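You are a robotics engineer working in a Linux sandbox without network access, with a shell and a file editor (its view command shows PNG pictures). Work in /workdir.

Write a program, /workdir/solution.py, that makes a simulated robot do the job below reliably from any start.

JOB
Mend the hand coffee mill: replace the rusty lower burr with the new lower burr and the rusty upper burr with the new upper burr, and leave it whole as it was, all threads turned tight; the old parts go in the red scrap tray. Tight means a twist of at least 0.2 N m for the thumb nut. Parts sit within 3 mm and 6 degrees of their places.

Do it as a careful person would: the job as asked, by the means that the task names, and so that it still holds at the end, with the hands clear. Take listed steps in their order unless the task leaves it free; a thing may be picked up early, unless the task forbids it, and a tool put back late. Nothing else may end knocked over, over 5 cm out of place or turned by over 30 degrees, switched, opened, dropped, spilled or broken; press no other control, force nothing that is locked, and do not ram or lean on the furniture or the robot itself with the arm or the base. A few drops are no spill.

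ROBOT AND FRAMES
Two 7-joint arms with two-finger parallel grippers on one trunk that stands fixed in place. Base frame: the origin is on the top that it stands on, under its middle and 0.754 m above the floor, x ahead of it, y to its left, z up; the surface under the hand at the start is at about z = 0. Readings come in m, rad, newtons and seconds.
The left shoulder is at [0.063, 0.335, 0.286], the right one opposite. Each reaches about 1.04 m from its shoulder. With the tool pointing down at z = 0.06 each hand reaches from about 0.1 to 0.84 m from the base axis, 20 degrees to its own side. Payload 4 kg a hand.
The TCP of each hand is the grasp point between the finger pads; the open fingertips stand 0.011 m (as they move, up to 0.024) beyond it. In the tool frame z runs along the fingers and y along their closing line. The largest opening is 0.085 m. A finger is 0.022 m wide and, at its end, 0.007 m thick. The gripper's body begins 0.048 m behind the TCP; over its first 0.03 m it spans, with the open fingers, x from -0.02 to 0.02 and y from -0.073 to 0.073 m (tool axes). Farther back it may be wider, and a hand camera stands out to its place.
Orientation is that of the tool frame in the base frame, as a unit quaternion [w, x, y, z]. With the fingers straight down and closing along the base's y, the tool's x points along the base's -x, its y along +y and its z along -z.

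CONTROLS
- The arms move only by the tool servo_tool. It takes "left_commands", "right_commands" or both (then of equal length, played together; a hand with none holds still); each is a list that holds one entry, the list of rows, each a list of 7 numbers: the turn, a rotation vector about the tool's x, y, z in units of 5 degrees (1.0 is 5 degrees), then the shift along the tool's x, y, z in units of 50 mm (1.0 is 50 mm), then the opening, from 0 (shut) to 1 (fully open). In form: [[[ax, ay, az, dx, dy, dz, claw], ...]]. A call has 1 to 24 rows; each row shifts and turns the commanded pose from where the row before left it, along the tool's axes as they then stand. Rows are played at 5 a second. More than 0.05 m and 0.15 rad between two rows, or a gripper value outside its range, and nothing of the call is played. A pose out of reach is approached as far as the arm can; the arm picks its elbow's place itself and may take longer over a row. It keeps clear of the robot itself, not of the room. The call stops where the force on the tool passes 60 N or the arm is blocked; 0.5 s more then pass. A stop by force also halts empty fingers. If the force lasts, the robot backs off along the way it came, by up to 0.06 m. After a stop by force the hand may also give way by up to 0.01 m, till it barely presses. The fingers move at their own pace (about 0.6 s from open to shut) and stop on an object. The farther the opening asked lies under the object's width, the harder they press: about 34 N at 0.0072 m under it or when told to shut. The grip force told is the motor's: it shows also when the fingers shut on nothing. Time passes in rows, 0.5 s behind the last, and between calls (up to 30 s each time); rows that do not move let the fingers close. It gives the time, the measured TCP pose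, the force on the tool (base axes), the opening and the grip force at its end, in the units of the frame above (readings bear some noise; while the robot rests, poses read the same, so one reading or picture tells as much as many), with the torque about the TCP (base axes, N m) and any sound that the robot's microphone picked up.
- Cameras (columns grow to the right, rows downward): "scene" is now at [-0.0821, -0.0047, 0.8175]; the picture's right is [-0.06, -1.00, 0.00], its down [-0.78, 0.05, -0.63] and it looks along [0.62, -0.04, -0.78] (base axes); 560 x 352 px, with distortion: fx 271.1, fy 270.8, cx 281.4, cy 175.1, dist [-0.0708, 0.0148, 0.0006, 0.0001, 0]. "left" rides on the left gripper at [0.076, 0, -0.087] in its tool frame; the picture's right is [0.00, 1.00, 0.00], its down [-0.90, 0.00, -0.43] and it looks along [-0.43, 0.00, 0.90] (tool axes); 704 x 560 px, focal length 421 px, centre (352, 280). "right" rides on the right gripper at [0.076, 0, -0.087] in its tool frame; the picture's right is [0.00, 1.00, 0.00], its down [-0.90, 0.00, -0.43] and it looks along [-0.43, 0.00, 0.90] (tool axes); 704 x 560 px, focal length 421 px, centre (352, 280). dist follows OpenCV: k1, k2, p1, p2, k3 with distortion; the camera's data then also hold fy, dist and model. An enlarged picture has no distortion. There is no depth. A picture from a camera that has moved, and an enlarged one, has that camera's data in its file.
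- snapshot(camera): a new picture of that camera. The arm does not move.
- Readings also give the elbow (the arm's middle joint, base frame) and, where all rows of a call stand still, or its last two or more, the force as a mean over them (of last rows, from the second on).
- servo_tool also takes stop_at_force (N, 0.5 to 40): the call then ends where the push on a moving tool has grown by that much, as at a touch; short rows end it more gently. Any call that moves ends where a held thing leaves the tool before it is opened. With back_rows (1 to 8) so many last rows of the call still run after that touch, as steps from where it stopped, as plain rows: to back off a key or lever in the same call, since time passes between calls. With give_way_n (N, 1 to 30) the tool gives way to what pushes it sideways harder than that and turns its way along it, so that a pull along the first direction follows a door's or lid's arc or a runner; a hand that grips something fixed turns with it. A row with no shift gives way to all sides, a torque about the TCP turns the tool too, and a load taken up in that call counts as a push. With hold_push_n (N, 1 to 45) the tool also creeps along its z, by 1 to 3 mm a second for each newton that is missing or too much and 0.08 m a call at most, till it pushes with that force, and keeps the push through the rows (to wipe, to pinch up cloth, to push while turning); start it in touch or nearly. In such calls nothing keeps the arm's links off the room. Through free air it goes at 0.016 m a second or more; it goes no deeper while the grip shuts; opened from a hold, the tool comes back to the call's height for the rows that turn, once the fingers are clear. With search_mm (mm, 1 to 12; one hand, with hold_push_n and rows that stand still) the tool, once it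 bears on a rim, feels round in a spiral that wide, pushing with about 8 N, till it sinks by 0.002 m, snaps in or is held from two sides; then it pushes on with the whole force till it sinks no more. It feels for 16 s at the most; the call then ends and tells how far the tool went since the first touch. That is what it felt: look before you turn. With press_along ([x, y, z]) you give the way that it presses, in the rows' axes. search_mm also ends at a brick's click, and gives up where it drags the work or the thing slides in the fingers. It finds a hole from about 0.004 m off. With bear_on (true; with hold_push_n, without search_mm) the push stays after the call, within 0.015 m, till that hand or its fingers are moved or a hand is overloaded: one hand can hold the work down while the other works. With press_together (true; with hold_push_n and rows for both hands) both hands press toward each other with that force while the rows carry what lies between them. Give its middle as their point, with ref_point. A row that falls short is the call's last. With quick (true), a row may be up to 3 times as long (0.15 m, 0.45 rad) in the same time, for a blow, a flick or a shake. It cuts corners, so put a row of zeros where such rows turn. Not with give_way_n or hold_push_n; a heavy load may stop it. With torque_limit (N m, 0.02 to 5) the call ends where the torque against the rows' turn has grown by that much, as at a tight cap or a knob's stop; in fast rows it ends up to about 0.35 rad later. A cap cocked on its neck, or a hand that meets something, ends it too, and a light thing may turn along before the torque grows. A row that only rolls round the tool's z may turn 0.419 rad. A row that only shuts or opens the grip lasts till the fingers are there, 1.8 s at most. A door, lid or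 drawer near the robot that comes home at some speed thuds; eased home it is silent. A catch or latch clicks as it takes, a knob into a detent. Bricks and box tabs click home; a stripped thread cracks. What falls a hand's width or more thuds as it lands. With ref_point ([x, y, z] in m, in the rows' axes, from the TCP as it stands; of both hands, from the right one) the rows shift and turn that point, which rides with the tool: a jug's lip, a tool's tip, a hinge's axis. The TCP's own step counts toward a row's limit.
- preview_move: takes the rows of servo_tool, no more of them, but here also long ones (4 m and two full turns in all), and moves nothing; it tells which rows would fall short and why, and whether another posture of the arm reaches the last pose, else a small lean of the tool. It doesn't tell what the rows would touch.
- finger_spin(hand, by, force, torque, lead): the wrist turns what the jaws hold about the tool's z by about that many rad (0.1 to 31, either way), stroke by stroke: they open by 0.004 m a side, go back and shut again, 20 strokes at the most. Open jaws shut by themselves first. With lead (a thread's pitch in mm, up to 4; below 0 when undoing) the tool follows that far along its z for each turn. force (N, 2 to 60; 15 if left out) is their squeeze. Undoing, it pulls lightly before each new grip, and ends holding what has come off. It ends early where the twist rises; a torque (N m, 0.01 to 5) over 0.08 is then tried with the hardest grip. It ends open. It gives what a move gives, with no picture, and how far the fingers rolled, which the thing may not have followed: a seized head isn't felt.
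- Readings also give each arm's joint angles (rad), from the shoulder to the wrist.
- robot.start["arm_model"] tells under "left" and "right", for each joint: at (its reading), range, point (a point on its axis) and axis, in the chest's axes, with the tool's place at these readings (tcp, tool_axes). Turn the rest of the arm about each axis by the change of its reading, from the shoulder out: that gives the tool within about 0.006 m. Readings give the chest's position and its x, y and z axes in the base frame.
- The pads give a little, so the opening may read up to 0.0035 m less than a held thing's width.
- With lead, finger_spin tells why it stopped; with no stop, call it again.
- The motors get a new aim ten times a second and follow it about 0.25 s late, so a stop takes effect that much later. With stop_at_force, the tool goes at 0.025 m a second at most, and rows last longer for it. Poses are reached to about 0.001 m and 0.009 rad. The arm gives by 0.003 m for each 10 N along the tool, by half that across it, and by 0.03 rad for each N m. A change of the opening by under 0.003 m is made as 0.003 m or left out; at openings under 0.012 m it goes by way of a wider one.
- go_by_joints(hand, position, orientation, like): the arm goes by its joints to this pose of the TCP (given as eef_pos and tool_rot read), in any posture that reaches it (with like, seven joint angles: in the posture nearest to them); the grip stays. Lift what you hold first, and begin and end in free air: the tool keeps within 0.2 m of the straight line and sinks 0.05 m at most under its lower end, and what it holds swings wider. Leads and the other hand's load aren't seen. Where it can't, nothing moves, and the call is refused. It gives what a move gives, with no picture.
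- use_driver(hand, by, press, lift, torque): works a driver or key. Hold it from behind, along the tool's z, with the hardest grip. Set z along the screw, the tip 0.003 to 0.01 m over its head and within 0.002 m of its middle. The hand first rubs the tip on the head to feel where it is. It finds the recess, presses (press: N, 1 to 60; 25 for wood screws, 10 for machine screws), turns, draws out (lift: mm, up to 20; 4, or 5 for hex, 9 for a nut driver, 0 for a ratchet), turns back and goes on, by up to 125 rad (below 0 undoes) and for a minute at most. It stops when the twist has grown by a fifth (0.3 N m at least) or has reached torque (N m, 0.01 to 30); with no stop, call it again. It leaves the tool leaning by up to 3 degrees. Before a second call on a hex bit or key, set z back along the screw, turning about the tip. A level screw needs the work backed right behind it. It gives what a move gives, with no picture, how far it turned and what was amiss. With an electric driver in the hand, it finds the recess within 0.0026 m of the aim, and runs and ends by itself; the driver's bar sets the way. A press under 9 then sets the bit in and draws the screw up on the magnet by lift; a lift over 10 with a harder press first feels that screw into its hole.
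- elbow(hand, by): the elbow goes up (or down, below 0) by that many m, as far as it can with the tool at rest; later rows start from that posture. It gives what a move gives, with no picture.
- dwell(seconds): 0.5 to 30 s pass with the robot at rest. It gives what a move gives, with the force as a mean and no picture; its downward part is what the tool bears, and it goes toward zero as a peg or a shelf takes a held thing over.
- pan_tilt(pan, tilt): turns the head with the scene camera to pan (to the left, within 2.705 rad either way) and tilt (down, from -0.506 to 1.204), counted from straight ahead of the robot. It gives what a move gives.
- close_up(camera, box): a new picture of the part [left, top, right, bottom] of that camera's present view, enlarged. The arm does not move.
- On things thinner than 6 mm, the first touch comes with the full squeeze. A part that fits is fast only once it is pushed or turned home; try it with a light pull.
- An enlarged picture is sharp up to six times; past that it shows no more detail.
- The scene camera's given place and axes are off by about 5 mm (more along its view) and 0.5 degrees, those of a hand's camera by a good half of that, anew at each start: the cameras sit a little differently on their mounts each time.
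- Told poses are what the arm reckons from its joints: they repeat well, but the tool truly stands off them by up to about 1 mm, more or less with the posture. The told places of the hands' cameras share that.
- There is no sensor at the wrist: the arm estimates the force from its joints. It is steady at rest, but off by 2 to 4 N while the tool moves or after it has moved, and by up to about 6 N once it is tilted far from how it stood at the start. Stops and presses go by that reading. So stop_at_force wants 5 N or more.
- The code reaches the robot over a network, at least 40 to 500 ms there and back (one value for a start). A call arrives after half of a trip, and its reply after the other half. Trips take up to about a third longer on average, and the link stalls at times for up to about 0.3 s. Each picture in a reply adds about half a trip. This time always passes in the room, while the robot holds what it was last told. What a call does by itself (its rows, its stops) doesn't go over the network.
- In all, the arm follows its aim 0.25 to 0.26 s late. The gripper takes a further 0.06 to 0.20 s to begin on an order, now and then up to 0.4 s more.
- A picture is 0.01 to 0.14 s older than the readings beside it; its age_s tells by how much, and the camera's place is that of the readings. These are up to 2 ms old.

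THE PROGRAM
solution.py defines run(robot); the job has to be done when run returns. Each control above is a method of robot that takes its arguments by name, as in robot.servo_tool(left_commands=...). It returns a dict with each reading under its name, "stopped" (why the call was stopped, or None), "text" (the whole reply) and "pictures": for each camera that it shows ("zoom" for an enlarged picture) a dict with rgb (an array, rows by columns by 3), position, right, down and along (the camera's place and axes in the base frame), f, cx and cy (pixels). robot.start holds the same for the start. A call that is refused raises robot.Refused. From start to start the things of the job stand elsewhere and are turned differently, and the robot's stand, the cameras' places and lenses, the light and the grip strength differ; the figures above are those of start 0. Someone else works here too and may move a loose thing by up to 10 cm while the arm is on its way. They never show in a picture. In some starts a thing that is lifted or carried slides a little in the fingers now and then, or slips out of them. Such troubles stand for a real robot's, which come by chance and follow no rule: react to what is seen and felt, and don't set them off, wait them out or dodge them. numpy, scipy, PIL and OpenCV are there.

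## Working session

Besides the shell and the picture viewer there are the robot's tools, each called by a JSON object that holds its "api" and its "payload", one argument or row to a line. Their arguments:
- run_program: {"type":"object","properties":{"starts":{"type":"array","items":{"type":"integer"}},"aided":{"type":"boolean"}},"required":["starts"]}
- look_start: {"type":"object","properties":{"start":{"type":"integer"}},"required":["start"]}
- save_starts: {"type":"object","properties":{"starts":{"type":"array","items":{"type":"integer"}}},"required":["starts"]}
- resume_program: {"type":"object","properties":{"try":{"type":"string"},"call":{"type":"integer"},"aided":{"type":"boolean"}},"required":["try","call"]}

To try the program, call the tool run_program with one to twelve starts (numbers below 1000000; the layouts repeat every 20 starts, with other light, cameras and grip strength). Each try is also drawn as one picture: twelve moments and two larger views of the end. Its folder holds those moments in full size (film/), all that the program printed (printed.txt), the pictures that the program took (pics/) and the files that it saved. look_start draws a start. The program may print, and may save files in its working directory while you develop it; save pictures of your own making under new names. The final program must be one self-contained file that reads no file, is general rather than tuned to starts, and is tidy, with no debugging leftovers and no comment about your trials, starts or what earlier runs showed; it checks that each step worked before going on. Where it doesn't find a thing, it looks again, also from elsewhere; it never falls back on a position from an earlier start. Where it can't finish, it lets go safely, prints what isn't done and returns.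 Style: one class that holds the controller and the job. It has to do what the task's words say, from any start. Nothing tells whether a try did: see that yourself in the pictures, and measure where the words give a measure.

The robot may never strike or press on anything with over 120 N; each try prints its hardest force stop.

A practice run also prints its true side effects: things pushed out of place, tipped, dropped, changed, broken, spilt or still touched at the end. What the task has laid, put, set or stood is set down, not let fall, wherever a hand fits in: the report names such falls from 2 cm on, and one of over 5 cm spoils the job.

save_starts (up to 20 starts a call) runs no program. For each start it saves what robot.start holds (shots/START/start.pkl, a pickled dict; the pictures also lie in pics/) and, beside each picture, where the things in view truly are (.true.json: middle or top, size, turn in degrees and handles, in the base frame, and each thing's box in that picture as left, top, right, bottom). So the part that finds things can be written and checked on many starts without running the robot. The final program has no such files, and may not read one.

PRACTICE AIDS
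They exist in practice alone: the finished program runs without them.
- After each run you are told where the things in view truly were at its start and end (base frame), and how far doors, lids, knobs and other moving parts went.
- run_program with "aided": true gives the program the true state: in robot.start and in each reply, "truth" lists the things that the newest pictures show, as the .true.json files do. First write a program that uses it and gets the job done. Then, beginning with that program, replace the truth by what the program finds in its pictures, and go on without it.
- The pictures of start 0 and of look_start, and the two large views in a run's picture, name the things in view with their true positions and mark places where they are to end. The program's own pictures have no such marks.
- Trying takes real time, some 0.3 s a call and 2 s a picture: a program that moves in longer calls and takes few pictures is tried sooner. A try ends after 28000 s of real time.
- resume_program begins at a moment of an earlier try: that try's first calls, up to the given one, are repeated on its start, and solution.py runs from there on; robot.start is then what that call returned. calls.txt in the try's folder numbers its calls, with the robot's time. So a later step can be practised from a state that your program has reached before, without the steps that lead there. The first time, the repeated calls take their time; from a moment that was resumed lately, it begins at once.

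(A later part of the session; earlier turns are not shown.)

{"api": "run_program", "payload": {
  "starts": [1000,1001,1002,1003,1004,1005,1006,1007,1008,1009,1010,1011]
}}

```text
start 1000: the program ran to its end; ended at 2285 s after 1150 calls; force stops 0; side effects: none; picture: runs/025_start1000/film.png
truly, at the start (base frame, m): new lower burr middle [0.486, -0.175, 0.019], turned 176.0 degrees; new upper burr middle [0.545, -0.25, 0.023], turned 90.0 degrees; burr housing middle [0.505, 0.02, 0.139], turned 90.0 degrees; bean hopper middle [0.505, 0.02, 0.191], turned 90.0 degrees; mill crank middle [0.505, 0.064, 0.246], turned 90.0 degrees; thumb nut middle [0.505, 0.02, 0.247], turned 90.0 degrees; rusty upper burr middle [0.505, 0.02, 0.14], turned 90.0 degrees; mill scrap top [0.545, 0.275, 0.016], turned 90.0 degrees; coffee mill leaflet middle [0.175, 0.02, 0.133], turned 90.0 degrees
truly, at the end (base frame, m): new lower burr middle [0.503, 0.02, 0.123], turned 157.0 degrees; new upper burr middle [0.504, 0.02, 0.14], turned 86.0 degrees; burr housing middle [0.504, 0.02, 0.139], turned 77.0 degrees; bean hopper middle [0.504, 0.019, 0.191], turned 85.0 degrees; mill crank middle [0.474, 0.216, 0.037], turned -14.0 degrees; thumb nut middle [0.383, -0.09, 0.021], turned 31.0 degrees; rusty lower burr middle [0.544, 0.307, 0.023], turned 90.0 degrees; rusty upper burr middle [0.544, 0.239, 0.027], turned 90.0 degrees; mill scrap top [0.545, 0.276, 0.016], turned 90.0 degrees; red scrap tray middle [0.545, 0.276, 0.025], turned 90.0 degrees
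-4)] cpu 14
LIES [929] crank False 0 [ 442.6 -389.7    0. ] lean 0.0 yaw 88.0 [(0.4, 0, 180), (0.41, 80, 90), (0.35, 160, -171)] cpu 13
LIES [934] crank False 0 [ 442.6 -389.7    0. ] lean 0.0 yaw 88.0 [(0.41, 80, 90), (0.41, 0, 0), (0.34, 160, -10)] cpu 13
LIES [939] crank False 0 [ 442.6 -389.7    0. ] lean 0.0 yaw 88.0 [(0.31, 160, -12), (0.45, 80, 91), (0.35, 0, -180)] cpu 14
LIES [945] crank False 0 [ 442.6 -389.7    0. ] lean 0.0 yaw 88.0 [(0.39, 80, 90), (0.38, 0, 180), (0.32, 160, -1)] cpu 14
LIES [951] crank False 0 [ 442.6 -389.7    0. ] lean 0.0 yaw 88.0 [(0.43, 80, 164), (0.31, 160, -9), (0.37, 0, 180)] cpu 13
LIES [955] crank False 0 [ 442.6 -389.7    0. ] lean 0.0 yaw 88.0 [(0.42, 80, 90), (0.35, 160, -10), (0.38, 0, 180)] cpu 14
LIES [963] crank False 0 [ 442.6 -389.7    0. ] lean 0.0 yaw 88.0 [(0.38, 80, 93), (0.4, 0, 180), (0.35, 160, -163)] cpu 12
LIES [968] crank False 0 [ 442.6 -389.7    0. ] lean 0.0 yaw 88.0 [(0.41, 0, 180), (0.38, 80, 91), (0.32, 160, -10)] cpu 12
LIES [972] crank False 0 [ 442.6 -389.7    0. ] lean 0.0 yaw 88.0 [(0.44, 80, 90), (0.39, 0, -180), (0.34, 160, -165)] cpu 13
LIES [977] crank False 0 [ 442.6 -389.7    0. ] lean 0.0 yaw 88.0 [(0.41, 80, 90), (0.32, 160, -177), (0.35, 0, -180)] cpu 14
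LIES [983] crank False 0 [ 442.6 -389.7    0. ] lean 0.0 yaw 88.0 [(0.39, 80, 164), (0.3, 160, -22), (0.39, 0, 180)] cpu 14
LIES [987] crank False 0 [ 442.6 -389.7    0. ] lean 0.0 yaw 88.0 [(0.35, 0, 0), (0.42, 80, 89), (0.3, 160, -9)] cpu 12
LIES [995] crank False 0 [ 442.6 -389.7    0. ] lean 0.0 yaw 88.0 [(0.44, 80, 90), (0.4, 0, -180), (0.35, 160, -171)] cpu 14
LIES [1000] crank False 0 [ 442.6 -389.7    0. ] lean 0.0 yaw 88.0 [(0.38, 80, 90), (0.37, 160, -171), (0.41, 0, -180)] cpu 11
LIES [1004] crank False 0 [ 442.6 -389.7    0. ] lean 0.0 yaw 88.0 [(0.42, 0, 76), (0.39, 80, 178), (0.34, 160, -69)] cpu 4
LIES [1008] crank False 0 [ 442.6 -389.7    0. ] lean 0.0 yaw 88.0 [(0.37, 80, 90), (0.29, 160, 180), (0.32, 0, 180)] cpu 11
LIES [1012] crank False 0 [ 442.6 -389.7    0. ] lean 0.0 yaw 88.0 [(0.4, 0, 0), (0.49, 80, -119), (0.47, 160, -175)] cpu 4
LIES [1016] crank False 0 [ 442.6 -389.7    0. ] lean 0.0 yaw 88.0 [(0.42, 80, 90), (0.4, 0, -180), (0.33, 160, -164)] cpu 11
Mishap: the crank is not on the bench; it may have fallen onto the shaft.
Mishap: the crank could not be measured.
Mishap: the crank could not be measured.
Not done: bring the crank to the mill; bring the thumb nut to the mill; tighten the thumb nut.

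start 1001: the program ran to its end; ended at 806 s after 392 calls; force stops 0; side effects: none; picture: runs/025_start1001/film.png
truly, at the start (base frame, m): new lower burr middle [0.674, -0.278, 0.013], turned -77.0 degrees; new upper burr middle [0.595, -0.3, 0.023], turned 90.0 degrees; burr housing middle [0.555, -0.03, 0.139], turned 90.0 degrees; bean hopper middle [0.555, -0.03, 0.191], turned 90.0 degrees; mill crank middle [0.555, 0.014, 0.246], turned 90.0 degrees; thumb nut middle [0.555, -0.03, 0.247], turned 90.0 degrees; mill scrap top [0.595, 0.225, 0.016], turned 90.0 degrees; coffee mill leaflet middle [0.225, -0.03, 0.133], turned 90.0 degrees; red scrap tray middle [0.595, 0.225, 0.025], turned 90.0 degrees; coffee mill base middle [0.558, -0.03, 0.131], turned 90.0 degrees
truly, at the end (base frame, m): new lower burr middle [0.555, -0.031, 0.123], turned -57.0 degrees; new upper burr middle [0.555, -0.03, 0.14], turned 49.0 degrees; burr housing middle [0.555, -0.031, 0.139], turned 91.0 degrees; bean hopper middle [0.556, -0.031, 0.191], turned 90.0 degrees; mill crank middle [0.554, 0.013, 0.246], turned 91.0 degrees; thumb nut middle [0.555, -0.03, 0.247], turned 73.0 degrees; rusty lower burr middle [0.593, 0.256, 0.023], turned 90.0 degrees; rusty upper burr middle [0.593, 0.189, 0.027], turned 92.0 degrees; mill scrap top [0.593, 0.226, 0.016], turned 90.0 degrees; red scrap tray middle [0.593, 0.226, 0.025], turned 90.0 degrees; icing tip middle [0.18, -0.33, 0.019], turned 99.0 degrees
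Mishap: the rusty upper burr slipped out of the fingers.
Mishap: the new upper burr slipped out of the fingers.
LIES [248] new upper burr True 0 [ 595.5 -301.5   12.9] lean 1.6 yaw 0.0 [(0.36, 90, -81), (0.64, 180, 0), (0.57, 0, 0)] cpu 4
TWIST 0.3 False ['fingers rolled: 1.501'] gap 2.75 [None, None]
TWIST 0.3 True ['fingers rolled: 0.0', 'stopped: the twist at the wrist rose to the torque asked for'] gap 0.45 [None, None]
TWIST 0.4 True ['fingers rolled: 0.017', 'stopped: the twist at the wrist rose to the torque asked for'] gap 0.45 [None, None]
The mill is mended.

start 1002: the program ran to its end; ended at 825 s after 382 calls; force stops 0; side effects: none; picture: runs/025_start1002/film.png
truly, at the start (base frame, m): new lower burr middle [0.711, -0.258, 0.007], turned 14.0 degrees; new upper burr middle [0.595, -0.3, 0.023], turned 90.0 degrees; burr housing middle [0.555, -0.03, 0.139], turned 90.0 degrees; bean hopper middle [0.555, -0.03, 0.191], turned 90.0 degrees; mill crank middle [0.555, 0.014, 0.246], turned 90.0 degrees; thumb nut middle [0.555, -0.03, 0.247], turned 90.0 degrees; mill scrap top [0.595, 0.225, 0.016], turned 90.0 degrees; coffee mill leaflet middle [0.225, -0.03, 0.133], turned 90.0 degrees; coffee mill base middle [0.558, -0.03, 0.131], turned 90.0 degrees; oak work board middle [0.53, -0.03, 0.006], turned 90.0 degrees; icing tip middle [0.18, -0.33, 0.019], turned 99.0 degrees
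truly, at the end (base frame, m): new lower burr middle [0.555, -0.029, 0.123], turned -6.0 degrees; new upper burr middle [0.556, -0.03, 0.14], turned 91.0 degrees; burr housing middle [0.555, -0.031, 0.139], turned 89.0 degrees; bean hopper middle [0.556, -0.031, 0.191], turned 91.0 degrees; mill crank middle [0.555, 0.013, 0.246], turned 90.0 degrees; thumb nut middle [0.555, -0.03, 0.247], turned 72.0 degrees; rusty lower burr middle [0.592, 0.257, 0.023], turned 90.0 degrees; rusty upper burr middle [0.592, 0.193, 0.027], turned 90.0 degrees; mill scrap top [0.592, 0.227, 0.016], turned 90.0 degrees; red scrap tray middle [0.592, 0.227, 0.025], turned 90.0 degrees; icing tip middle [0.18, -0.33, 0.019], turned 99.0 degrees
TWIST 0.3 True ['fingers rolled: 0.017', 'stopped: the twist at the wrist rose to the torque asked for'] gap 0.13 [None, None]
TWIST 0.4 True ['fingers rolled: 0.017', 'stopped: the twist at the wrist rose to the torque asked for'] gap 0.13 [None, None]
The mill is mended.

start 1003: the program ran to its end; ended at 872 s after 368 calls; force stops 0; side effects: none; picture: runs/025_start1003/film.png
truly, at the start (base frame, m): new lower burr middle [0.518, -0.26, 0.019], turned -31.0 degrees; new upper burr middle [0.595, -0.3, 0.023], turned 90.0 degrees; burr housing middle [0.555, -0.03, 0.139], turned 90.0 degrees; bean hopper middle [0.555, -0.03, 0.191], turned 90.0 degrees; mill crank middle [0.555, 0.014, 0.246], turned 90.0 degrees; thumb nut middle [0.555, -0.03, 0.247], turned 90.0 degrees; mill scrap top [0.595, 0.225, 0.016], turned 90.0 degrees; coffee mill leaflet middle [0.225, -0.03, 0.133], turned 90.0 degrees; coffee mill base middle [0.558, -0.03, 0.131], turned 90.0 degrees; oak work board middle [0.53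, -0.03, 0.006], turned 90.0 degrees; icing tip middle [0.18, -0.33, 0.019], turned 99.0 degrees
truly, at the end (base frame, m): new lower burr middle [0.555, -0.03, 0.123], turned -77.0 degrees; new upper burr middle [0.555, -0.03, 0.14], turned 91.0 degrees; burr housing middle [0.556, -0.03, 0.139], turned 89.0 degrees; bean hopper middle [0.556, -0.03, 0.191], turned 89.0 degrees; mill crank middle [0.555, 0.014, 0.246], turned 90.0 degrees; thumb nut middle [0.555, -0.03, 0.247], turned 70.0 degrees; rusty lower burr middle [0.596, 0.258, 0.023], turned 92.0 degrees; rusty upper burr middle [0.597, 0.191, 0.027], turned 90.0 degrees; mill scrap top [0.596, 0.225, 0.016], turned 90.0 degrees; red scrap tray middle [0.596, 0.225, 0.025], turned 90.0 degrees; icing tip middle [0.18, -0.33, 0.019], turned 99.0 degrees
TWIST 0.3 True ['fingers rolled: 0.035', 'stopped: the twist at the wrist rose to the torque asked for'] gap 0.14 [None, None]
TWIST 0.4 True ['fingers rolled: 0.017', 'stopped: the twist at the wrist rose to the torque asked for'] gap 0.14 [None, None]
The mill is mended.

start 1004: the program ran to its end; ended at 824 s after 373 calls; force stops 0; side effects: none; picture: runs/025_start1004/film.png
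truly, at the start (base frame, m): new lower burr middle [0.46, -0.247, 0.019], turned -100.0 degrees; new upper burr middle [0.545, -0.25, 0.023], turned 90.0 degrees; burr housing middle [0.505, 0.02, 0.139], turned 90.0 degrees; bean hopper middle [0.505, 0.02, 0.191], turned 90.0 degrees; mill crank middle [0.505, 0.064, 0.246], turned 90.0 degrees; thumb nut middle [0.505, 0.02, 0.247], turned 90.0 degrees; rusty upper burr middle [0.505, 0.02, 0.14], turned 90.0 degrees; mill scrap top [0.545, 0.275, 0.016], turned 90.0 degrees; coffee mill leaflet middle [0.175, 0.02, 0.133], turned 90.0 degrees; coffee mill base middle [0.508, 0.02, 0.131], turned 90.0 degrees; oak work board middle [0.48, 0.02, 0.006], turned 90.0 degrees
truly, at the end (base frame, m): new lower burr middle [0.505, 0.02, 0.123], turned -179.0 degrees; new upper burr middle [0.505, 0.02, 0.14], turned 90.0 degrees; burr housing middle [0.506, 0.02, 0.139], turned 87.0 degrees; bean hopper middle [0.506, 0.019, 0.191], turned 84.0 degrees; mill crank middle [0.507, 0.063, 0.246], turned 87.0 degrees; thumb nut middle [0.505, 0.02, 0.247], turned 46.0 degrees; rusty lower burr middle [0.544, 0.309, 0.023], turned 91.0 degrees; rusty upper burr middle [0.544, 0.241, 0.027], turned 90.0 degrees; mill scrap top [0.544, 0.277, 0.016], turned 90.0 degrees; red scrap tray middle [0.544, 0.277, 0.025], turned 90.0 degrees
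TWIST 0.3 False ['fingers rolled: 1.501'] gap 0.58 [None, None]
TWIST 0.3 True ['fingers rolled: 0.017', 'stopped: the twist at the wrist rose to the torque asked for'] gap 0.29 [None, None]
TWIST 0.4 True ['fingers rolled: 0.017', 'stopped: the twist at the wrist rose to the torque asked for'] gap 0.29 [None, None]
The mill is mended.

start 1005: the program ran to its end; ended at 765 s after 360 calls; force stops 0; side effects: none; picture: runs/025_start1005/film.png
truly, at the start (base frame, m): new lower burr middle [0.564, -0.226, 0.019], turned 166.0 degrees; new upper burr middle [0.595, -0.3, 0.023], turned 90.0 degrees; burr housing middle [0.555, -0.03, 0.139], turned 90.0 degrees; bean hopper middle [0.555, -0.03, 0.191], turned 90.0 degrees; mill crank middle [0.555, 0.014, 0.246], turned 90.0 degrees; thumb nut middle [0.555, -0.03, 0.247], turned 90.0 degrees; mill scrap top [0.595, 0.225, 0.016], turned 90.0 degrees; coffee mill leaflet middle [0.225, -0.03, 0.133], turned 90.0 degrees; coffee mill base middle [0.558, -0.03, 0.131], turned 90.0 degrees; red scrap tray middle [0.595, 0.225, 0.025], turned 90.0 degrees; oak work board middle [0.53, -0.03, 0.006], turned 90.0 degrees
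truly, at the end (base frame, m): new lower burr middle [0.555, -0.03, 0.123], turned 147.0 degrees; new upper burr middle [0.555, -0.03, 0.14], turned 96.0 degrees; burr housing middle [0.555, -0.031, 0.139], turned 91.0 degrees; bean hopper middle [0.556, -0.03, 0.191], turned 92.0 degrees; mill crank middle [0.555, 0.013, 0.246], turned 90.0 degrees; thumb nut middle [0.555, -0.03, 0.247], turned 74.0 degrees; rusty lower burr middle [0.595, 0.257, 0.023], turned 91.0 degrees; rusty upper burr middle [0.596, 0.191, 0.027], turned 91.0 degrees; mill scrap top [0.595, 0.225, 0.016], turned 90.0 degrees; red scrap tray middle [0.595, 0.225, 0.025], turned 90.0 degrees; icing tip middle [0.18, -0.33, 0.019], turned 99.0 degrees
TWIST 0.3 True ['fingers rolled: 0.035', 'stopped: the twist at the wrist rose to the torque asked for'] gap 0.14 [None, None]
TWIST 0.4 True ['fingers rolled: 0.017', 'stopped: the twist at the wrist rose to the torque asked for'] gap 0.14 [None, None]
The mill is mended.

start 1006: the program ran to its end; ended at 793 s after 361 calls; force stops 0; side effects: none; picture: runs/025_start1006/film.png
truly, at the start (base frame, m): new lower burr middle [0.518, -0.262, 0.019], turned -162.0 degrees; new upper burr middle [0.595, -0.3, 0.023], turned 90.0 degrees; burr housing middle [0.555, -0.03, 0.139], turned 90.0 degrees; bean hopper middle [0.555, -0.03, 0.191], turned 90.0 degrees; mill crank middle [0.555, 0.014, 0.246], turned 90.0 degrees; thumb nut middle [0.555, -0.03, 0.247], turned 90.0 degrees; mill scrap top [0.595, 0.225, 0.016], turned 90.0 degrees; coffee mill leaflet middle [0.225, -0.03, 0.133], turned 90.0 degrees; coffee mill base middle [0.558, -0.03, 0.131], turned 90.0 degrees; oak work board middle [0.53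, -0.03, 0.006], turned 90.0 degrees; icing tip middle [0.18, -0.33, 0.019], turned 99.0 degrees; red scrap tray middle [0.595, 0.225, 0.025], turned 90.0 degrees
truly, at the end (base frame, m): new lower burr middle [0.555, -0.029, 0.123], turned 138.0 degrees; new upper burr middle [0.555, -0.03, 0.14], turned 90.0 degrees; burr housing middle [0.554, -0.031, 0.139], turned 90.0 degrees; bean hopper middle [0.555, -0.031, 0.191], turned 91.0 degrees; mill crank middle [0.554, 0.013, 0.246], turned 91.0 degrees; thumb nut middle [0.555, -0.03, 0.247], turned 71.0 degrees; rusty lower burr middle [0.595, 0.256, 0.023], turned 91.0 degrees; rusty upper burr middle [0.595, 0.193, 0.027], turned 90.0 degrees; mill scrap top [0.594, 0.225, 0.016], turned 90.0 degrees; red scrap tray middle [0.594, 0.225, 0.025], turned 90.0 degrees; icing tip middle [0.18, -0.33, 0.019], turned 99.0 degrees
TWIST 0.3 False ['fingers rolled: 1.501'] gap 3.97 [None, None]
TWIST 0.3 True ['fingers rolled: 0.017', 'stopped: the twist at the wrist rose to the torque asked for'] gap 0.45 [None, None]
TWIST 0.4 True ['fingers rolled: 0.017', 'stopped: the twist at the wrist rose to the torque asked for'] gap 0.45 [None, None]
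The mill is mended.

start 1007: the program ran to its end; ended at 781 s after 375 calls; force stops 0; side effects: none; picture: runs/025_start1007/film.png
truly, at the start (base frame, m): new lower burr middle [0.511, -0.263, 0.019], turned 19.0 degrees; new upper burr middle [0.595, -0.3, 0.023], turned 90.0 degrees; burr housing middle [0.555, -0.03, 0.139], turned 90.0 degrees; bean hopper middle [0.555, -0.03, 0.191], turned 90.0 degrees; mill crank middle [0.555, 0.014, 0.246], turned 90.0 degrees; thumb nut middle [0.555, -0.03, 0.247], turned 90.0 degrees; mill scrap top [0.595, 0.225, 0.016], turned 90.0 degrees; coffee mill leaflet middle [0.225, -0.03, 0.133], turned 90.0 degrees; coffee mill base middle [0.558, -0.03, 0.131], turned 90.0 degrees; oak work board middle [0.53, -0.03, 0.006], turned 90.0 degrees; red scrap tray middle [0.595, 0.225, 0.025], turned 90.0 degrees
truly, at the end (base frame, m): new lower burr middle [0.555, -0.029, 0.123], turned -31.0 degrees; new upper burr middle [0.555, -0.029, 0.14], turned 91.0 degrees; burr housing middle [0.554, -0.031, 0.139], turned 88.0 degrees; bean hopper middle [0.555, -0.03, 0.191], turned 90.0 degrees; mill crank middle [0.554, 0.013, 0.246], turned 91.0 degrees; thumb nut middle [0.555, -0.03, 0.247], turned 73.0 degrees; rusty lower burr middle [0.595, 0.258, 0.023], turned 90.0 degrees; rusty upper burr middle [0.596, 0.19, 0.027], turned 91.0 degrees; mill scrap top [0.595, 0.226, 0.016], turned 90.0 degrees; red scrap tray middle [0.595, 0.226, 0.025], turned 90.0 degrees; icing tip middle [0.18, -0.33, 0.019], turned 99.0 degrees
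TWIST 0.3 True ['fingers rolled: 0.017', 'stopped: the twist at the wrist rose to the torque asked for'] gap 0.15 [None, None]
TWIST 0.4 True ['fingers rolled: 0.017', 'stopped: the twist at the wrist rose to the torque asked for'] gap 0.15 [None, None]
The mill is mended.

start 1008: the program ran to its end; ended at 772 s after 363 calls; force stops 0; side effects: none; picture: runs/025_start1008/film.png
truly, at the start (base frame, m): new lower burr middle [0.511, -0.216, 0.019], turned 111.0 degrees; new upper burr middle [0.595, -0.25, 0.023], turned 90.0 degrees; burr housing middle [0.555, 0.02, 0.139], turned 90.0 degrees; bean hopper middle [0.555, 0.02, 0.191], turned 90.0 degrees; mill crank middle [0.555, 0.064, 0.246], turned 90.0 degrees; thumb nut middle [0.555, 0.02, 0.247], turned 90.0 degrees; rusty upper burr middle [0.555, 0.02, 0.14], turned 90.0 degrees; mill scrap top [0.595, 0.275, 0.016], turned 90.0 degrees; coffee mill leaflet middle [0.225, 0.02, 0.133], turned 90.0 degrees; icing tip middle [0.18, -0.28, 0.019], turned 99.0 degrees
truly, at the end (base frame, m): new lower burr middle [0.555, 0.02, 0.123], turned 51.0 degrees; new upper burr middle [0.555, 0.02, 0.14], turned 91.0 degrees; burr housing middle [0.556, 0.019, 0.139], turned 90.0 degrees; bean hopper middle [0.556, 0.019, 0.191], turned 91.0 degrees; mill crank middle [0.554, 0.063, 0.246], turned 91.0 degrees; thumb nut middle [0.555, 0.02, 0.247], turned 71.0 degrees; rusty lower burr middle [0.596, 0.309, 0.023], turned 91.0 degrees; rusty upper burr middle [0.595, 0.243, 0.027], turned 90.0 degrees; mill scrap top [0.595, 0.276, 0.016], turned 90.0 degrees; red scrap tray middle [0.595, 0.276, 0.025], turned 90.0 degrees; icing tip middle [0.18, -0.28, 0.019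], turned 99.0 degrees
TWIST 0.3 True ['fingers rolled: 1.047', 'stopped: the twist at the wrist rose to the torque asked for'] gap 0.37 [None, None]
TWIST 0.4 True ['fingers rolled: 0.017', 'stopped: the twist at the wrist rose to the torque asked for'] gap 0.37 [None, None]
The mill is mended.

start 1009: the program ran to its end; ended at 892 s after 359 calls; force stops 0; side effects: none; picture: runs/025_start1009/film.png
truly, at the start (base frame, m): new lower burr middle [0.618, -0.226, 0.019], turned -94.0 degrees; new upper burr middle [0.595, -0.3, 0.023], turned 90.0 degrees; burr housing middle [0.555, -0.03, 0.139], turned 90.0 degrees; bean hopper middle [0.555, -0.03, 0.191], turned 90.0 degrees; mill crank middle [0.555, 0.014, 0.246], turned 90.0 degrees; thumb nut middle [0.555, -0.03, 0.247], turned 90.0 degrees; mill scrap top [0.595, 0.225, 0.016], turned 90.0 degrees; coffee mill base middle [0.558, -0.03, 0.131], turned 90.0 degrees; coffee mill leaflet middle [0.225, -0.03, 0.133], turned 90.0 degrees; oak work board middle [0.53, -0.03, 0.006], turned 90.0 degrees
truly, at the end (base frame, m): new lower burr middle [0.555, -0.031, 0.123], turned -82.0 degrees; new upper burr middle [0.555, -0.03, 0.14], turned 89.0 degrees; burr housing middle [0.555, -0.032, 0.139], turned 90.0 degrees; bean hopper middle [0.555, -0.031, 0.191], turned 89.0 degrees; mill crank middle [0.554, 0.013, 0.246], turned 91.0 degrees; thumb nut middle [0.555, -0.03, 0.247], turned 71.0 degrees; rusty lower burr middle [0.594, 0.257, 0.023], turned 91.0 degrees; rusty upper burr middle [0.593, 0.19, 0.027], turned 90.0 degrees; mill scrap top [0.594, 0.225, 0.016], turned 90.0 degrees; red scrap tray middle [0.594, 0.225, 0.025], turned 90.0 degrees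; icing tip middle [0.18, -0.33, 0.019], turned 99.0 degrees
TWIST 0.3 True ['fingers rolled: 0.017', 'stopped: the twist at the wrist rose to the torque asked for'] gap 0.16 [None, None]
TWIST 0.4 True ['fingers rolled: 0.017', 'stopped: the twist at the wrist rose to the torque asked for'] gap 0.16 [None, None]
The mill is mended.

start 1010: the program ran to its end; ended at 830 s after 379 calls; force stops 0; side effects: none; picture: runs/025_start1010/film.png
truly, at the start (base frame, m): new lower burr middle [0.557, -0.223, 0.019], turned -89.0 degrees; new upper burr middle [0.595, -0.3, 0.023], turned 90.0 degrees; burr housing middle [0.555, -0.03, 0.139], turned 90.0 degrees; bean hopper middle [0.555, -0.03, 0.191], turned 90.0 degrees; mill crank middle [0.555, 0.014, 0.246], turned 90.0 degrees; thumb nut middle [0.555, -0.03, 0.247], turned 90.0 degrees; mill scrap top [0.595, 0.225, 0.016], turned 90.0 degrees; coffee mill leaflet middle [0.225, -0.03, 0.133], turned 90.0 degrees; coffee mill base middle [0.558, -0.03, 0.131], turned 90.0 degrees; oak work board middle [0.53, -0.03, 0.006], turned 90.0 degrees; red scrap tray middle [0.595, 0.225, 0.025], turned 90.0 degrees
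truly, at the end (base frame, m): new lower burr middle [0.555, -0.03, 0.123], turned -161.0 degrees; new upper burr middle [0.555, -0.03, 0.14], turned 90.0 degrees; burr housing middle [0.555, -0.032, 0.139], turned 90.0 degrees; bean hopper middle [0.555, -0.031, 0.191], turned 90.0 degrees; mill crank middle [0.554, 0.013, 0.246], turned 91.0 degrees; thumb nut middle [0.555, -0.03, 0.247], turned 72.0 degrees; rusty lower burr middle [0.593, 0.257, 0.023], turned 90.0 degrees; rusty upper burr middle [0.593, 0.188, 0.027], turned 91.0 degrees; mill scrap top [0.593, 0.226, 0.016], turned 90.0 degrees; red scrap tray middle [0.593, 0.226, 0.025], turned 90.0 degrees; icing tip middle [0.18, -0.33, 0.019], turned 99.0 degrees
Mishap: the new lower burr slipped out of the fingers.
LIES [217] new lower burr True 0 [ 556.  -224.3   11.1] lean 2.1 yaw 0.0 [(0.74, 0, 0), (0.35, 90, 81), (0.74, 180, 0)] cpu 4
TWIST 0.3 True ['fingers rolled: 0.017', 'stopped: the twist at the wrist rose to the torque asked for'] gap 0.13 [None, None]
TWIST 0.4 True ['fingers rolled: 0.017', 'stopped: the twist at the wrist rose to the torque asked for'] gap 0.13 [None, None]
The mill is mended.

start 1011: the program ran to its end; ended at 870 s after 387 calls; force stops 0; side effects: none; picture: runs/025_start1011/film.png
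truly, at the start (base frame, m): new lower burr middle [0.66, -0.156, 0.015], turned -21.0 degrees; new upper burr middle [0.595, -0.3, 0.023], turned 90.0 degrees; burr housing middle [0.555, -0.03, 0.139], turned 90.0 degrees; bean hopper middle [0.555, -0.03, 0.191], turned 90.0 degrees; mill crank middle [0.555, 0.014, 0.246], turned 90.0 degrees; thumb nut middle [0.555, -0.03, 0.247], turned 90.0 degrees; mill scrap top [0.595, 0.225, 0.016], turned 90.0 degrees; coffee mill leaflet middle [0.225, -0.03, 0.133], turned 90.0 degrees; coffee mill base middle [0.558, -0.03, 0.131], turned 90.0 degrees; oak work board middle [0.53, -0.03, 0.006], turned 90.0 degrees; red scrap tray middle [0.595, 0.225, 0.025], turned 90.0 degrees
truly, at the end (base frame, m): new lower burr middle [0.555, -0.03, 0.123], turned -27.0 degrees; new upper burr middle [0.556, -0.03, 0.14], turned 47.0 degrees; burr housing middle [0.556, -0.031, 0.139], turned 90.0 degrees; bean hopper middle [0.556, -0.031, 0.191], turned 93.0 degrees; mill crank middle [0.554, 0.013, 0.246], turned 91.0 degrees; thumb nut middle [0.555, -0.03, 0.247], turned 71.0 degrees; rusty lower burr middle [0.596, 0.259, 0.023], turned 90.0 degrees; rusty upper burr middle [0.595, 0.19, 0.027], turned 90.0 degrees; mill scrap top [0.595, 0.227, 0.016], turned 90.0 degrees; red scrap tray middle [0.595, 0.227, 0.025], turned 90.0 degrees; icing tip middle [0.18, -0.33, 0.019], turned 99.0 degrees
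Mishap: the new upper burr slipped out of the fingers.
LIES [244] new upper burr True 0 [ 560.2 -245.4   12.7] lean 0.9 yaw -0.0 [(0.64, 0, 0), (0.37, 90, -23), (0.64, 180, 0)] cpu 4
TWIST 0.3 True ['fingers rolled: 0.017', 'stopped: the twist at the wrist rose to the torque asked for'] gap 0.13 [None, None]
TWIST 0.4 True ['fingers rolled: 0.017', 'stopped: the twist at the wrist rose to the torque asked for'] gap 0.13 [None, None]
The mill is mended.
```

```bash
cd /workdir; grep -nE "STEP|MISFIT|Mishap|TURNED|CALIB|LIES" runs/025_start1000/log.txt | cut -c1-170 | head -70
```

```text
1:STEP survey () call 0 cpu 0
110:CALIB right [1.4 0.1 2.7] [0.06, 0.06, -0.0] mill [505.1  19.7  12. ] lean 0.0 yaw -0.0 
218:CALIB left [-0.4  2.8  0.6] [-0.03, -0.02, 0.0] mill [504.9  19.8  12. ] lean 0.0 yaw -0.0 
219: TURNED board [479.7  20.3  11.7] lean 0.1 yaw -0.2 [(0.47, 0), (0.46, 0), (0.45, 0), (0.29, -23), (0.28, 20)]
220: TURNED board [503.8  20.7  12. ] lean 0.0 yaw -0.8 [(0.45, -1), (0.43, -1), (0.31, 17), (0.31, -12), (0.3, -29)]
225: TURNED board [504.6  19.9 224. ] lean 0.0 yaw -90.2 [(0.83, -90), (0.81, -90), (0.8, -90), (0.39, -85), (0.36, 164)]
230:STEP bring ('right', 'thumb nut', 'bench') call 56 cpu 10
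266:STEP bring ('right', 'crank', 'bench') call 93 cpu 12
283:STEP bring ('left', 'hopper', 'bench') call 110 cpu 14
321:STEP bring ('left', 'housing', 'bench') call 133 cpu 18
339:STEP bring ('left', 'rusty upper burr', 'tray') call 154 cpu 21
360:STEP bring ('left', 'rusty lower burr', 'tray') call 177 cpu 22
381:STEP bring ('right', 'new lower burr', 'mill') call 200 cpu 23
403: MISFIT new lower burr 0.11 axis [505.2  19.3  12. ] lean 0.0 yaw -0.8
404:STEP bring ('right', 'new upper burr', 'mill') call 224 cpu 24
424: MISFIT new upper burr 0.16 axis [504.5  18.9  12. ] lean 0.0 yaw -0.8
425:STEP bring ('left', 'housing', 'mill') call 244 cpu 24
446: MISFIT housing 0.26 axis [504.3  19.1  12. ] lean 0.0 yaw -0.8
447:STEP bring ('left', 'hopper', 'mill') call 265 cpu 25
485: MISFIT hopper 0.18 axis [504.3  19.1  12. ] lean 0.0 yaw -0.8
486:STEP bring ('right', 'crank', 'mill') call 285 cpu 27
528: MISFIT crank 0.55 axis [503.8  19.1  12. ] lean 0.0 yaw -0.8
555:Mishap: the crank has shifted in the fingers.
557:Mishap: the crank slipped out of the fingers.
697:Mishap: the crank could not be measured.
834:Mishap: the crank could not be measured.
838:LIES [467] crank False 0 [505.3  19.3 224. ] lean 0.0 yaw -89.3 [(0.49, 0, -90), (0.43, 80, -90), (0.49, 160, -91)] cpu 9
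841:LIES [471] crank False 0 [505.3  19.3 224. ] lean 0.0 yaw -89.3 [(0.43, 0, 180), (0.42, 80, 90), (0.38, 160, -2)] cpu 9
844:LIES [475] crank False 0 [505.3  19.3 224. ] lean 0.0 yaw -89.3 [(0.45, 0, 179), (0.58, 80, 90), (0.38, 160, -94)] cpu 10
847:LIES [479] crank False 0 [505.3  19.3 224. ] lean 0.0 yaw -89.3 [(0.5, 0, -91), (0.42, 80, -1), (0.38, 160, -93)] cpu 9
850:LIES [483] crank False 0 [505.3  19.3 224. ] lean 0.0 yaw -89.3 [(0.51, 0, -90), (0.47, 80, -91), (0.39, 160, 92)] cpu 9
853:LIES [487] crank False 0 [505.3  19.3 224. ] lean 0.0 yaw -89.3 [(0.46, 0, 0), (0.47, 80, 89), (0.44, 160, -161)] cpu 9
857:LIES [495] crank False 0 [505.3  19.3 224. ] lean 0.0 yaw -89.3 [(0.45, 0, -90), (0.42, 80, 0), (0.39, 160, -93)] cpu 10
860:LIES [499] crank False 0 [505.3  19.3 224. ] lean 0.0 yaw -89.3 [(0.42, 0, -90), (0.4, 80, 180), (0.36, 160, 90)] cpu 10
863:LIES [503] crank False 0 [505.3  19.3 224. ] lean 0.0 yaw -89.3 [(0.41, 0, 89), (0.51, 80, 0), (0.44, 160, -91)] cpu 10
866:LIES [507] crank False 0 [505.3  19.3 224. ] lean 0.0 yaw -89.3 [(0.45, 0, 180), (0.41, 80, -90), (0.37, 160, 179)] cpu 9
869:LIES [511] crank False 0 [505.3  19.3 224. ] lean 0.0 yaw -89.3 [(0.45, 0, -1), (0.59, 80, 151), (0.47, 160, -118)] cpu 11
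874:Mishap: the right hand did not get where it should.
1013:Mishap: the crank could not be measured.
1151:Mishap: the crank could not be measured.
1155:LIES [666] crank False 0 [505.3  19.3 224. ] lean 0.0 yaw -89.3 [(0.53, 0, -90), (0.47, 80, -1), (0.41, 160, -93)] cpu 10
1158:LIES [670] crank False 0 [505.3  19.3 224. ] lean 0.0 yaw -89.3 [(0.49, 0, 180), (0.63, 80, 89), (0.43, 160, 1)] cpu 10
1161:LIES [674] crank False 0 [505.3  19.3 224. ] lean 0.0 yaw -89.3 [(0.51, 0, -90), (0.46, 80, -90), (0.38, 160, 92)] cpu 10
1164:LIES [678] crank False 0 [505.3  19.3 224. ] lean 0.0 yaw -89.3 [(0.44, 0, 0), (0.46, 80, 89), (0.4, 160, -179)] cpu 11
1167:LIES [682] crank False 0 [505.3  19.3 224. ] lean 0.0 yaw -89.3 [(0.46, 0, 90), (0.47, 80, -90), (0.4, 160, 90)] cpu 8
1170:LIES [686] crank False 0 [505.3  19.3 224. ] lean 0.0 yaw -89.3 [(0.46, 0, 180), (0.47, 80, 89), (0.44, 160, -178)] cpu 10
1174:LIES [694] crank False 0 [505.3  19.3 224. ] lean 0.0 yaw -89.3 [(0.45, 0, -90), (0.44, 80, -1), (0.37, 160, 90)] cpu 10
1177:LIES [698] crank False 0 [505.3  19.3 224. ] lean 0.0 yaw -89.3 [(0.41, 0, -91), (0.45, 80, -180), (0.38, 160, 88)] cpu 10
1180:LIES [702] crank False 0 [505.3  19.3 224. ] lean 0.0 yaw -89.3 [(0.44, 0, 90), (0.44, 80, 0), (0.37, 160, -91)] cpu 10
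1183:LIES [706] crank False 0 [505.3  19.3 224. ] lean 0.0 yaw -89.3 [(0.43, 0, 180), (0.41, 80, -90), (0.37, 160, 179)] cpu 10
1186:LIES [710] crank False 0 [505.3  19.3 224. ] lean 0.0 yaw -89.3 [(0.44, 0, 180), (0.42, 80, -90), (0.37, 160, 0)] cpu 10
1191:Mishap: the right hand did not get where it should.
1328:Mishap: the crank could not be measured.
1448:Mishap: the crank could not be measured.
1453:LIES [863] crank False 0 [ 442.6 -389.7    0. ] lean 0.0 yaw 88.0 [(0.42, 0, -180), (0.41, 80, 86), (0.37, 160, -8)] cpu 12
1457:LIES [868] crank False 0 [ 442.6 -389.7    0. ] lean 0.0 yaw 88.0 [(0.42, 0, 180), (0.42, 80, 90), (0.35, 160, -7)] cpu 13
1460:LIES [873] crank False 0 [ 442.6 -389.7    0. ] lean 0.0 yaw 88.0 [(0.43, 80, 90), (0.37, 0, 180), (0.31, 160, -4)] cpu 13
1463:LIES [879] crank False 0 [ 442.6 -389.7    0. ] lean 0.0 yaw 88.0 [(0.39, 0, 0), (0.39, 80, 91), (0.29, 160, -162)] cpu 12
1466:LIES [883] crank False 0 [ 442.6 -389.7    0. ] lean 0.0 yaw 88.0 [(0.38, 80, 90), (0.36, 0, 0), (0.32, 160, -178)] cpu 14
1470:LIES [889] crank False 0 [ 442.6 -389.7    0. ] lean 0.0 yaw 88.0 [(0.37, 80, 90), (0.36, 160, -168), (0.43, 0, 180)] cpu 14
1475:LIES [898] crank False 0 [ 442.6 -389.7    0. ] lean 0.0 yaw 88.0 [(0.4, 0, 180), (0.42, 80, 90), (0.33, 160, -9)] cpu 12
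1478:LIES [903] crank False 0 [ 442.6 -389.7    0. ] lean 0.0 yaw 88.0 [(0.39, 0, 180), (0.4, 80, 92), (0.32, 160, -2)] cpu 13
1482:LIES [907] crank False 0 [ 442.6 -389.7    0. ] lean 0.0 yaw 88.0 [(0.4, 0, -180), (0.38, 80, 89), (0.35, 160, -169)] cpu 13
1485:LIES [912] crank False 0 [ 442.6 -389.7    0. ] lean 0.0 yaw 88.0 [(0.33, 0, 180), (0.39, 80, 90), (0.3, 160, 160)] cpu 12
1489:LIES [916] crank False 0 [ 442.6 -389.7    0. ] lean 0.0 yaw 88.0 [(0.41, 80, 90), (0.33, 160, -171), (0.42, 0, -180)] cpu 13
1492:LIES [921] crank False 0 [ 442.6 -389.7    0. ] lean 0.0 yaw 88.0 [(0.41, 80, 90), (0.35, 0, 0), (0.34, 160, -4)] cpu 14
1497:LIES [929] crank False 0 [ 442.6 -389.7    0. ] lean 0.0 yaw 88.0 [(0.4, 0, 180), (0.41, 80, 90), (0.35, 160, -171)] cpu 13
1501:LIES [934] crank False 0 [ 442.6 -389.7    0. ] lean 0.0 yaw 88.0 [(0.41, 80, 90), (0.41, 0, 0), (0.34, 160, -10)] cpu 13
1504:LIES [939] crank False 0 [ 442.6 -389.7    0. ] lean 0.0 yaw 88.0 [(0.31, 160, -12), (0.45, 80, 91), (0.35, 0, -180)] cpu 14
1507:LIES [945] crank False 0 [ 442.6 -389.7    0. ] lean 0.0 yaw 88.0 [(0.39, 80, 90), (0.38, 0, 180), (0.32, 160, -1)] cpu 14
```

```bash
cd /workdir; grep -nE "STEP|MISFIT|Mishap|TURNED|CALIB|LIES" runs/025_start1004/log.txt | cut -c1-170 | tail -22; grep -E "TURNED" runs/025_start1004/log.txt | head -3
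```

```text
284:STEP bring ('left', 'hopper', 'bench') call 111 cpu 14
321:STEP bring ('left', 'housing', 'bench') call 133 cpu 17
341:STEP bring ('left', 'rusty upper burr', 'tray') call 156 cpu 21
362:STEP bring ('left', 'rusty lower burr', 'tray') call 179 cpu 21
383:STEP bring ('right', 'new lower burr', 'mill') call 202 cpu 22
409: MISFIT new lower burr 0.1 axis [505.1  19.7  12. ] lean 0.0 yaw 0.2
410:STEP bring ('right', 'new upper burr', 'mill') call 231 cpu 23
432: MISFIT new upper burr 0.18 axis [505.3  20.   12. ] lean 0.0 yaw 0.2
433:STEP bring ('left', 'housing', 'mill') call 253 cpu 24
454: MISFIT housing 0.2 axis [505.2  20.2  12. ] lean 0.0 yaw 0.2
455:STEP bring ('left', 'hopper', 'mill') call 274 cpu 25
493: MISFIT hopper 0.31 axis [505.2  20.2  12. ] lean 0.0 yaw 0.2
494:STEP bring ('right', 'crank', 'mill') call 294 cpu 27
536: MISFIT crank 0.37 axis [505.1  19.8  12. ] lean 0.0 yaw 0.2
537:STEP bring ('right', 'thumb nut', 'mill') call 320 cpu 28
574: MISFIT thumb nut 0.02 axis [504.7  19.4  12. ] lean 0.0 yaw 0.2
575:STEP fasten ('right', 'thumb nut') call 338 cpu 30
578: MISFIT thumb nut 0.06 axis [504.8  19.4  12. ] lean 0.0 yaw 0.2
610: TURNED board [504.3  19.6 224. ] lean 0.0 yaw -93.2 [(0.69, -93), (0.65, -92), (0.36, 167), (0.35, 112), (0.35, 26)]
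611: MISFIT hopper 0.39 axis [504.8  19.4  12. ] lean 0.0 yaw 0.2
612: MISFIT crank 0.71 axis [504.8  19.4  12. ] lean 0.0 yaw 0.2
613:STEP withdraw () call 372 cpu 32
 TURNED board [480.4  19.4  11.9] lean 0.1 yaw 0.3 [(0.51, 0), (0.31, 10), (0.3, -17)]
 TURNED board [504.8  18.6  12.1] lean 0.0 yaw 0.2 [(0.53, 0), (0.52, 0), (0.29, 12), (0.28, 33), (0.28, -16)]
 TURNED board [504.4  20.  224. ] lean 0.0 yaw -90.5 [(0.69, -90), (0.65, -89), (0.42, -85), (0.38, -96), (0.36, 170)]
```

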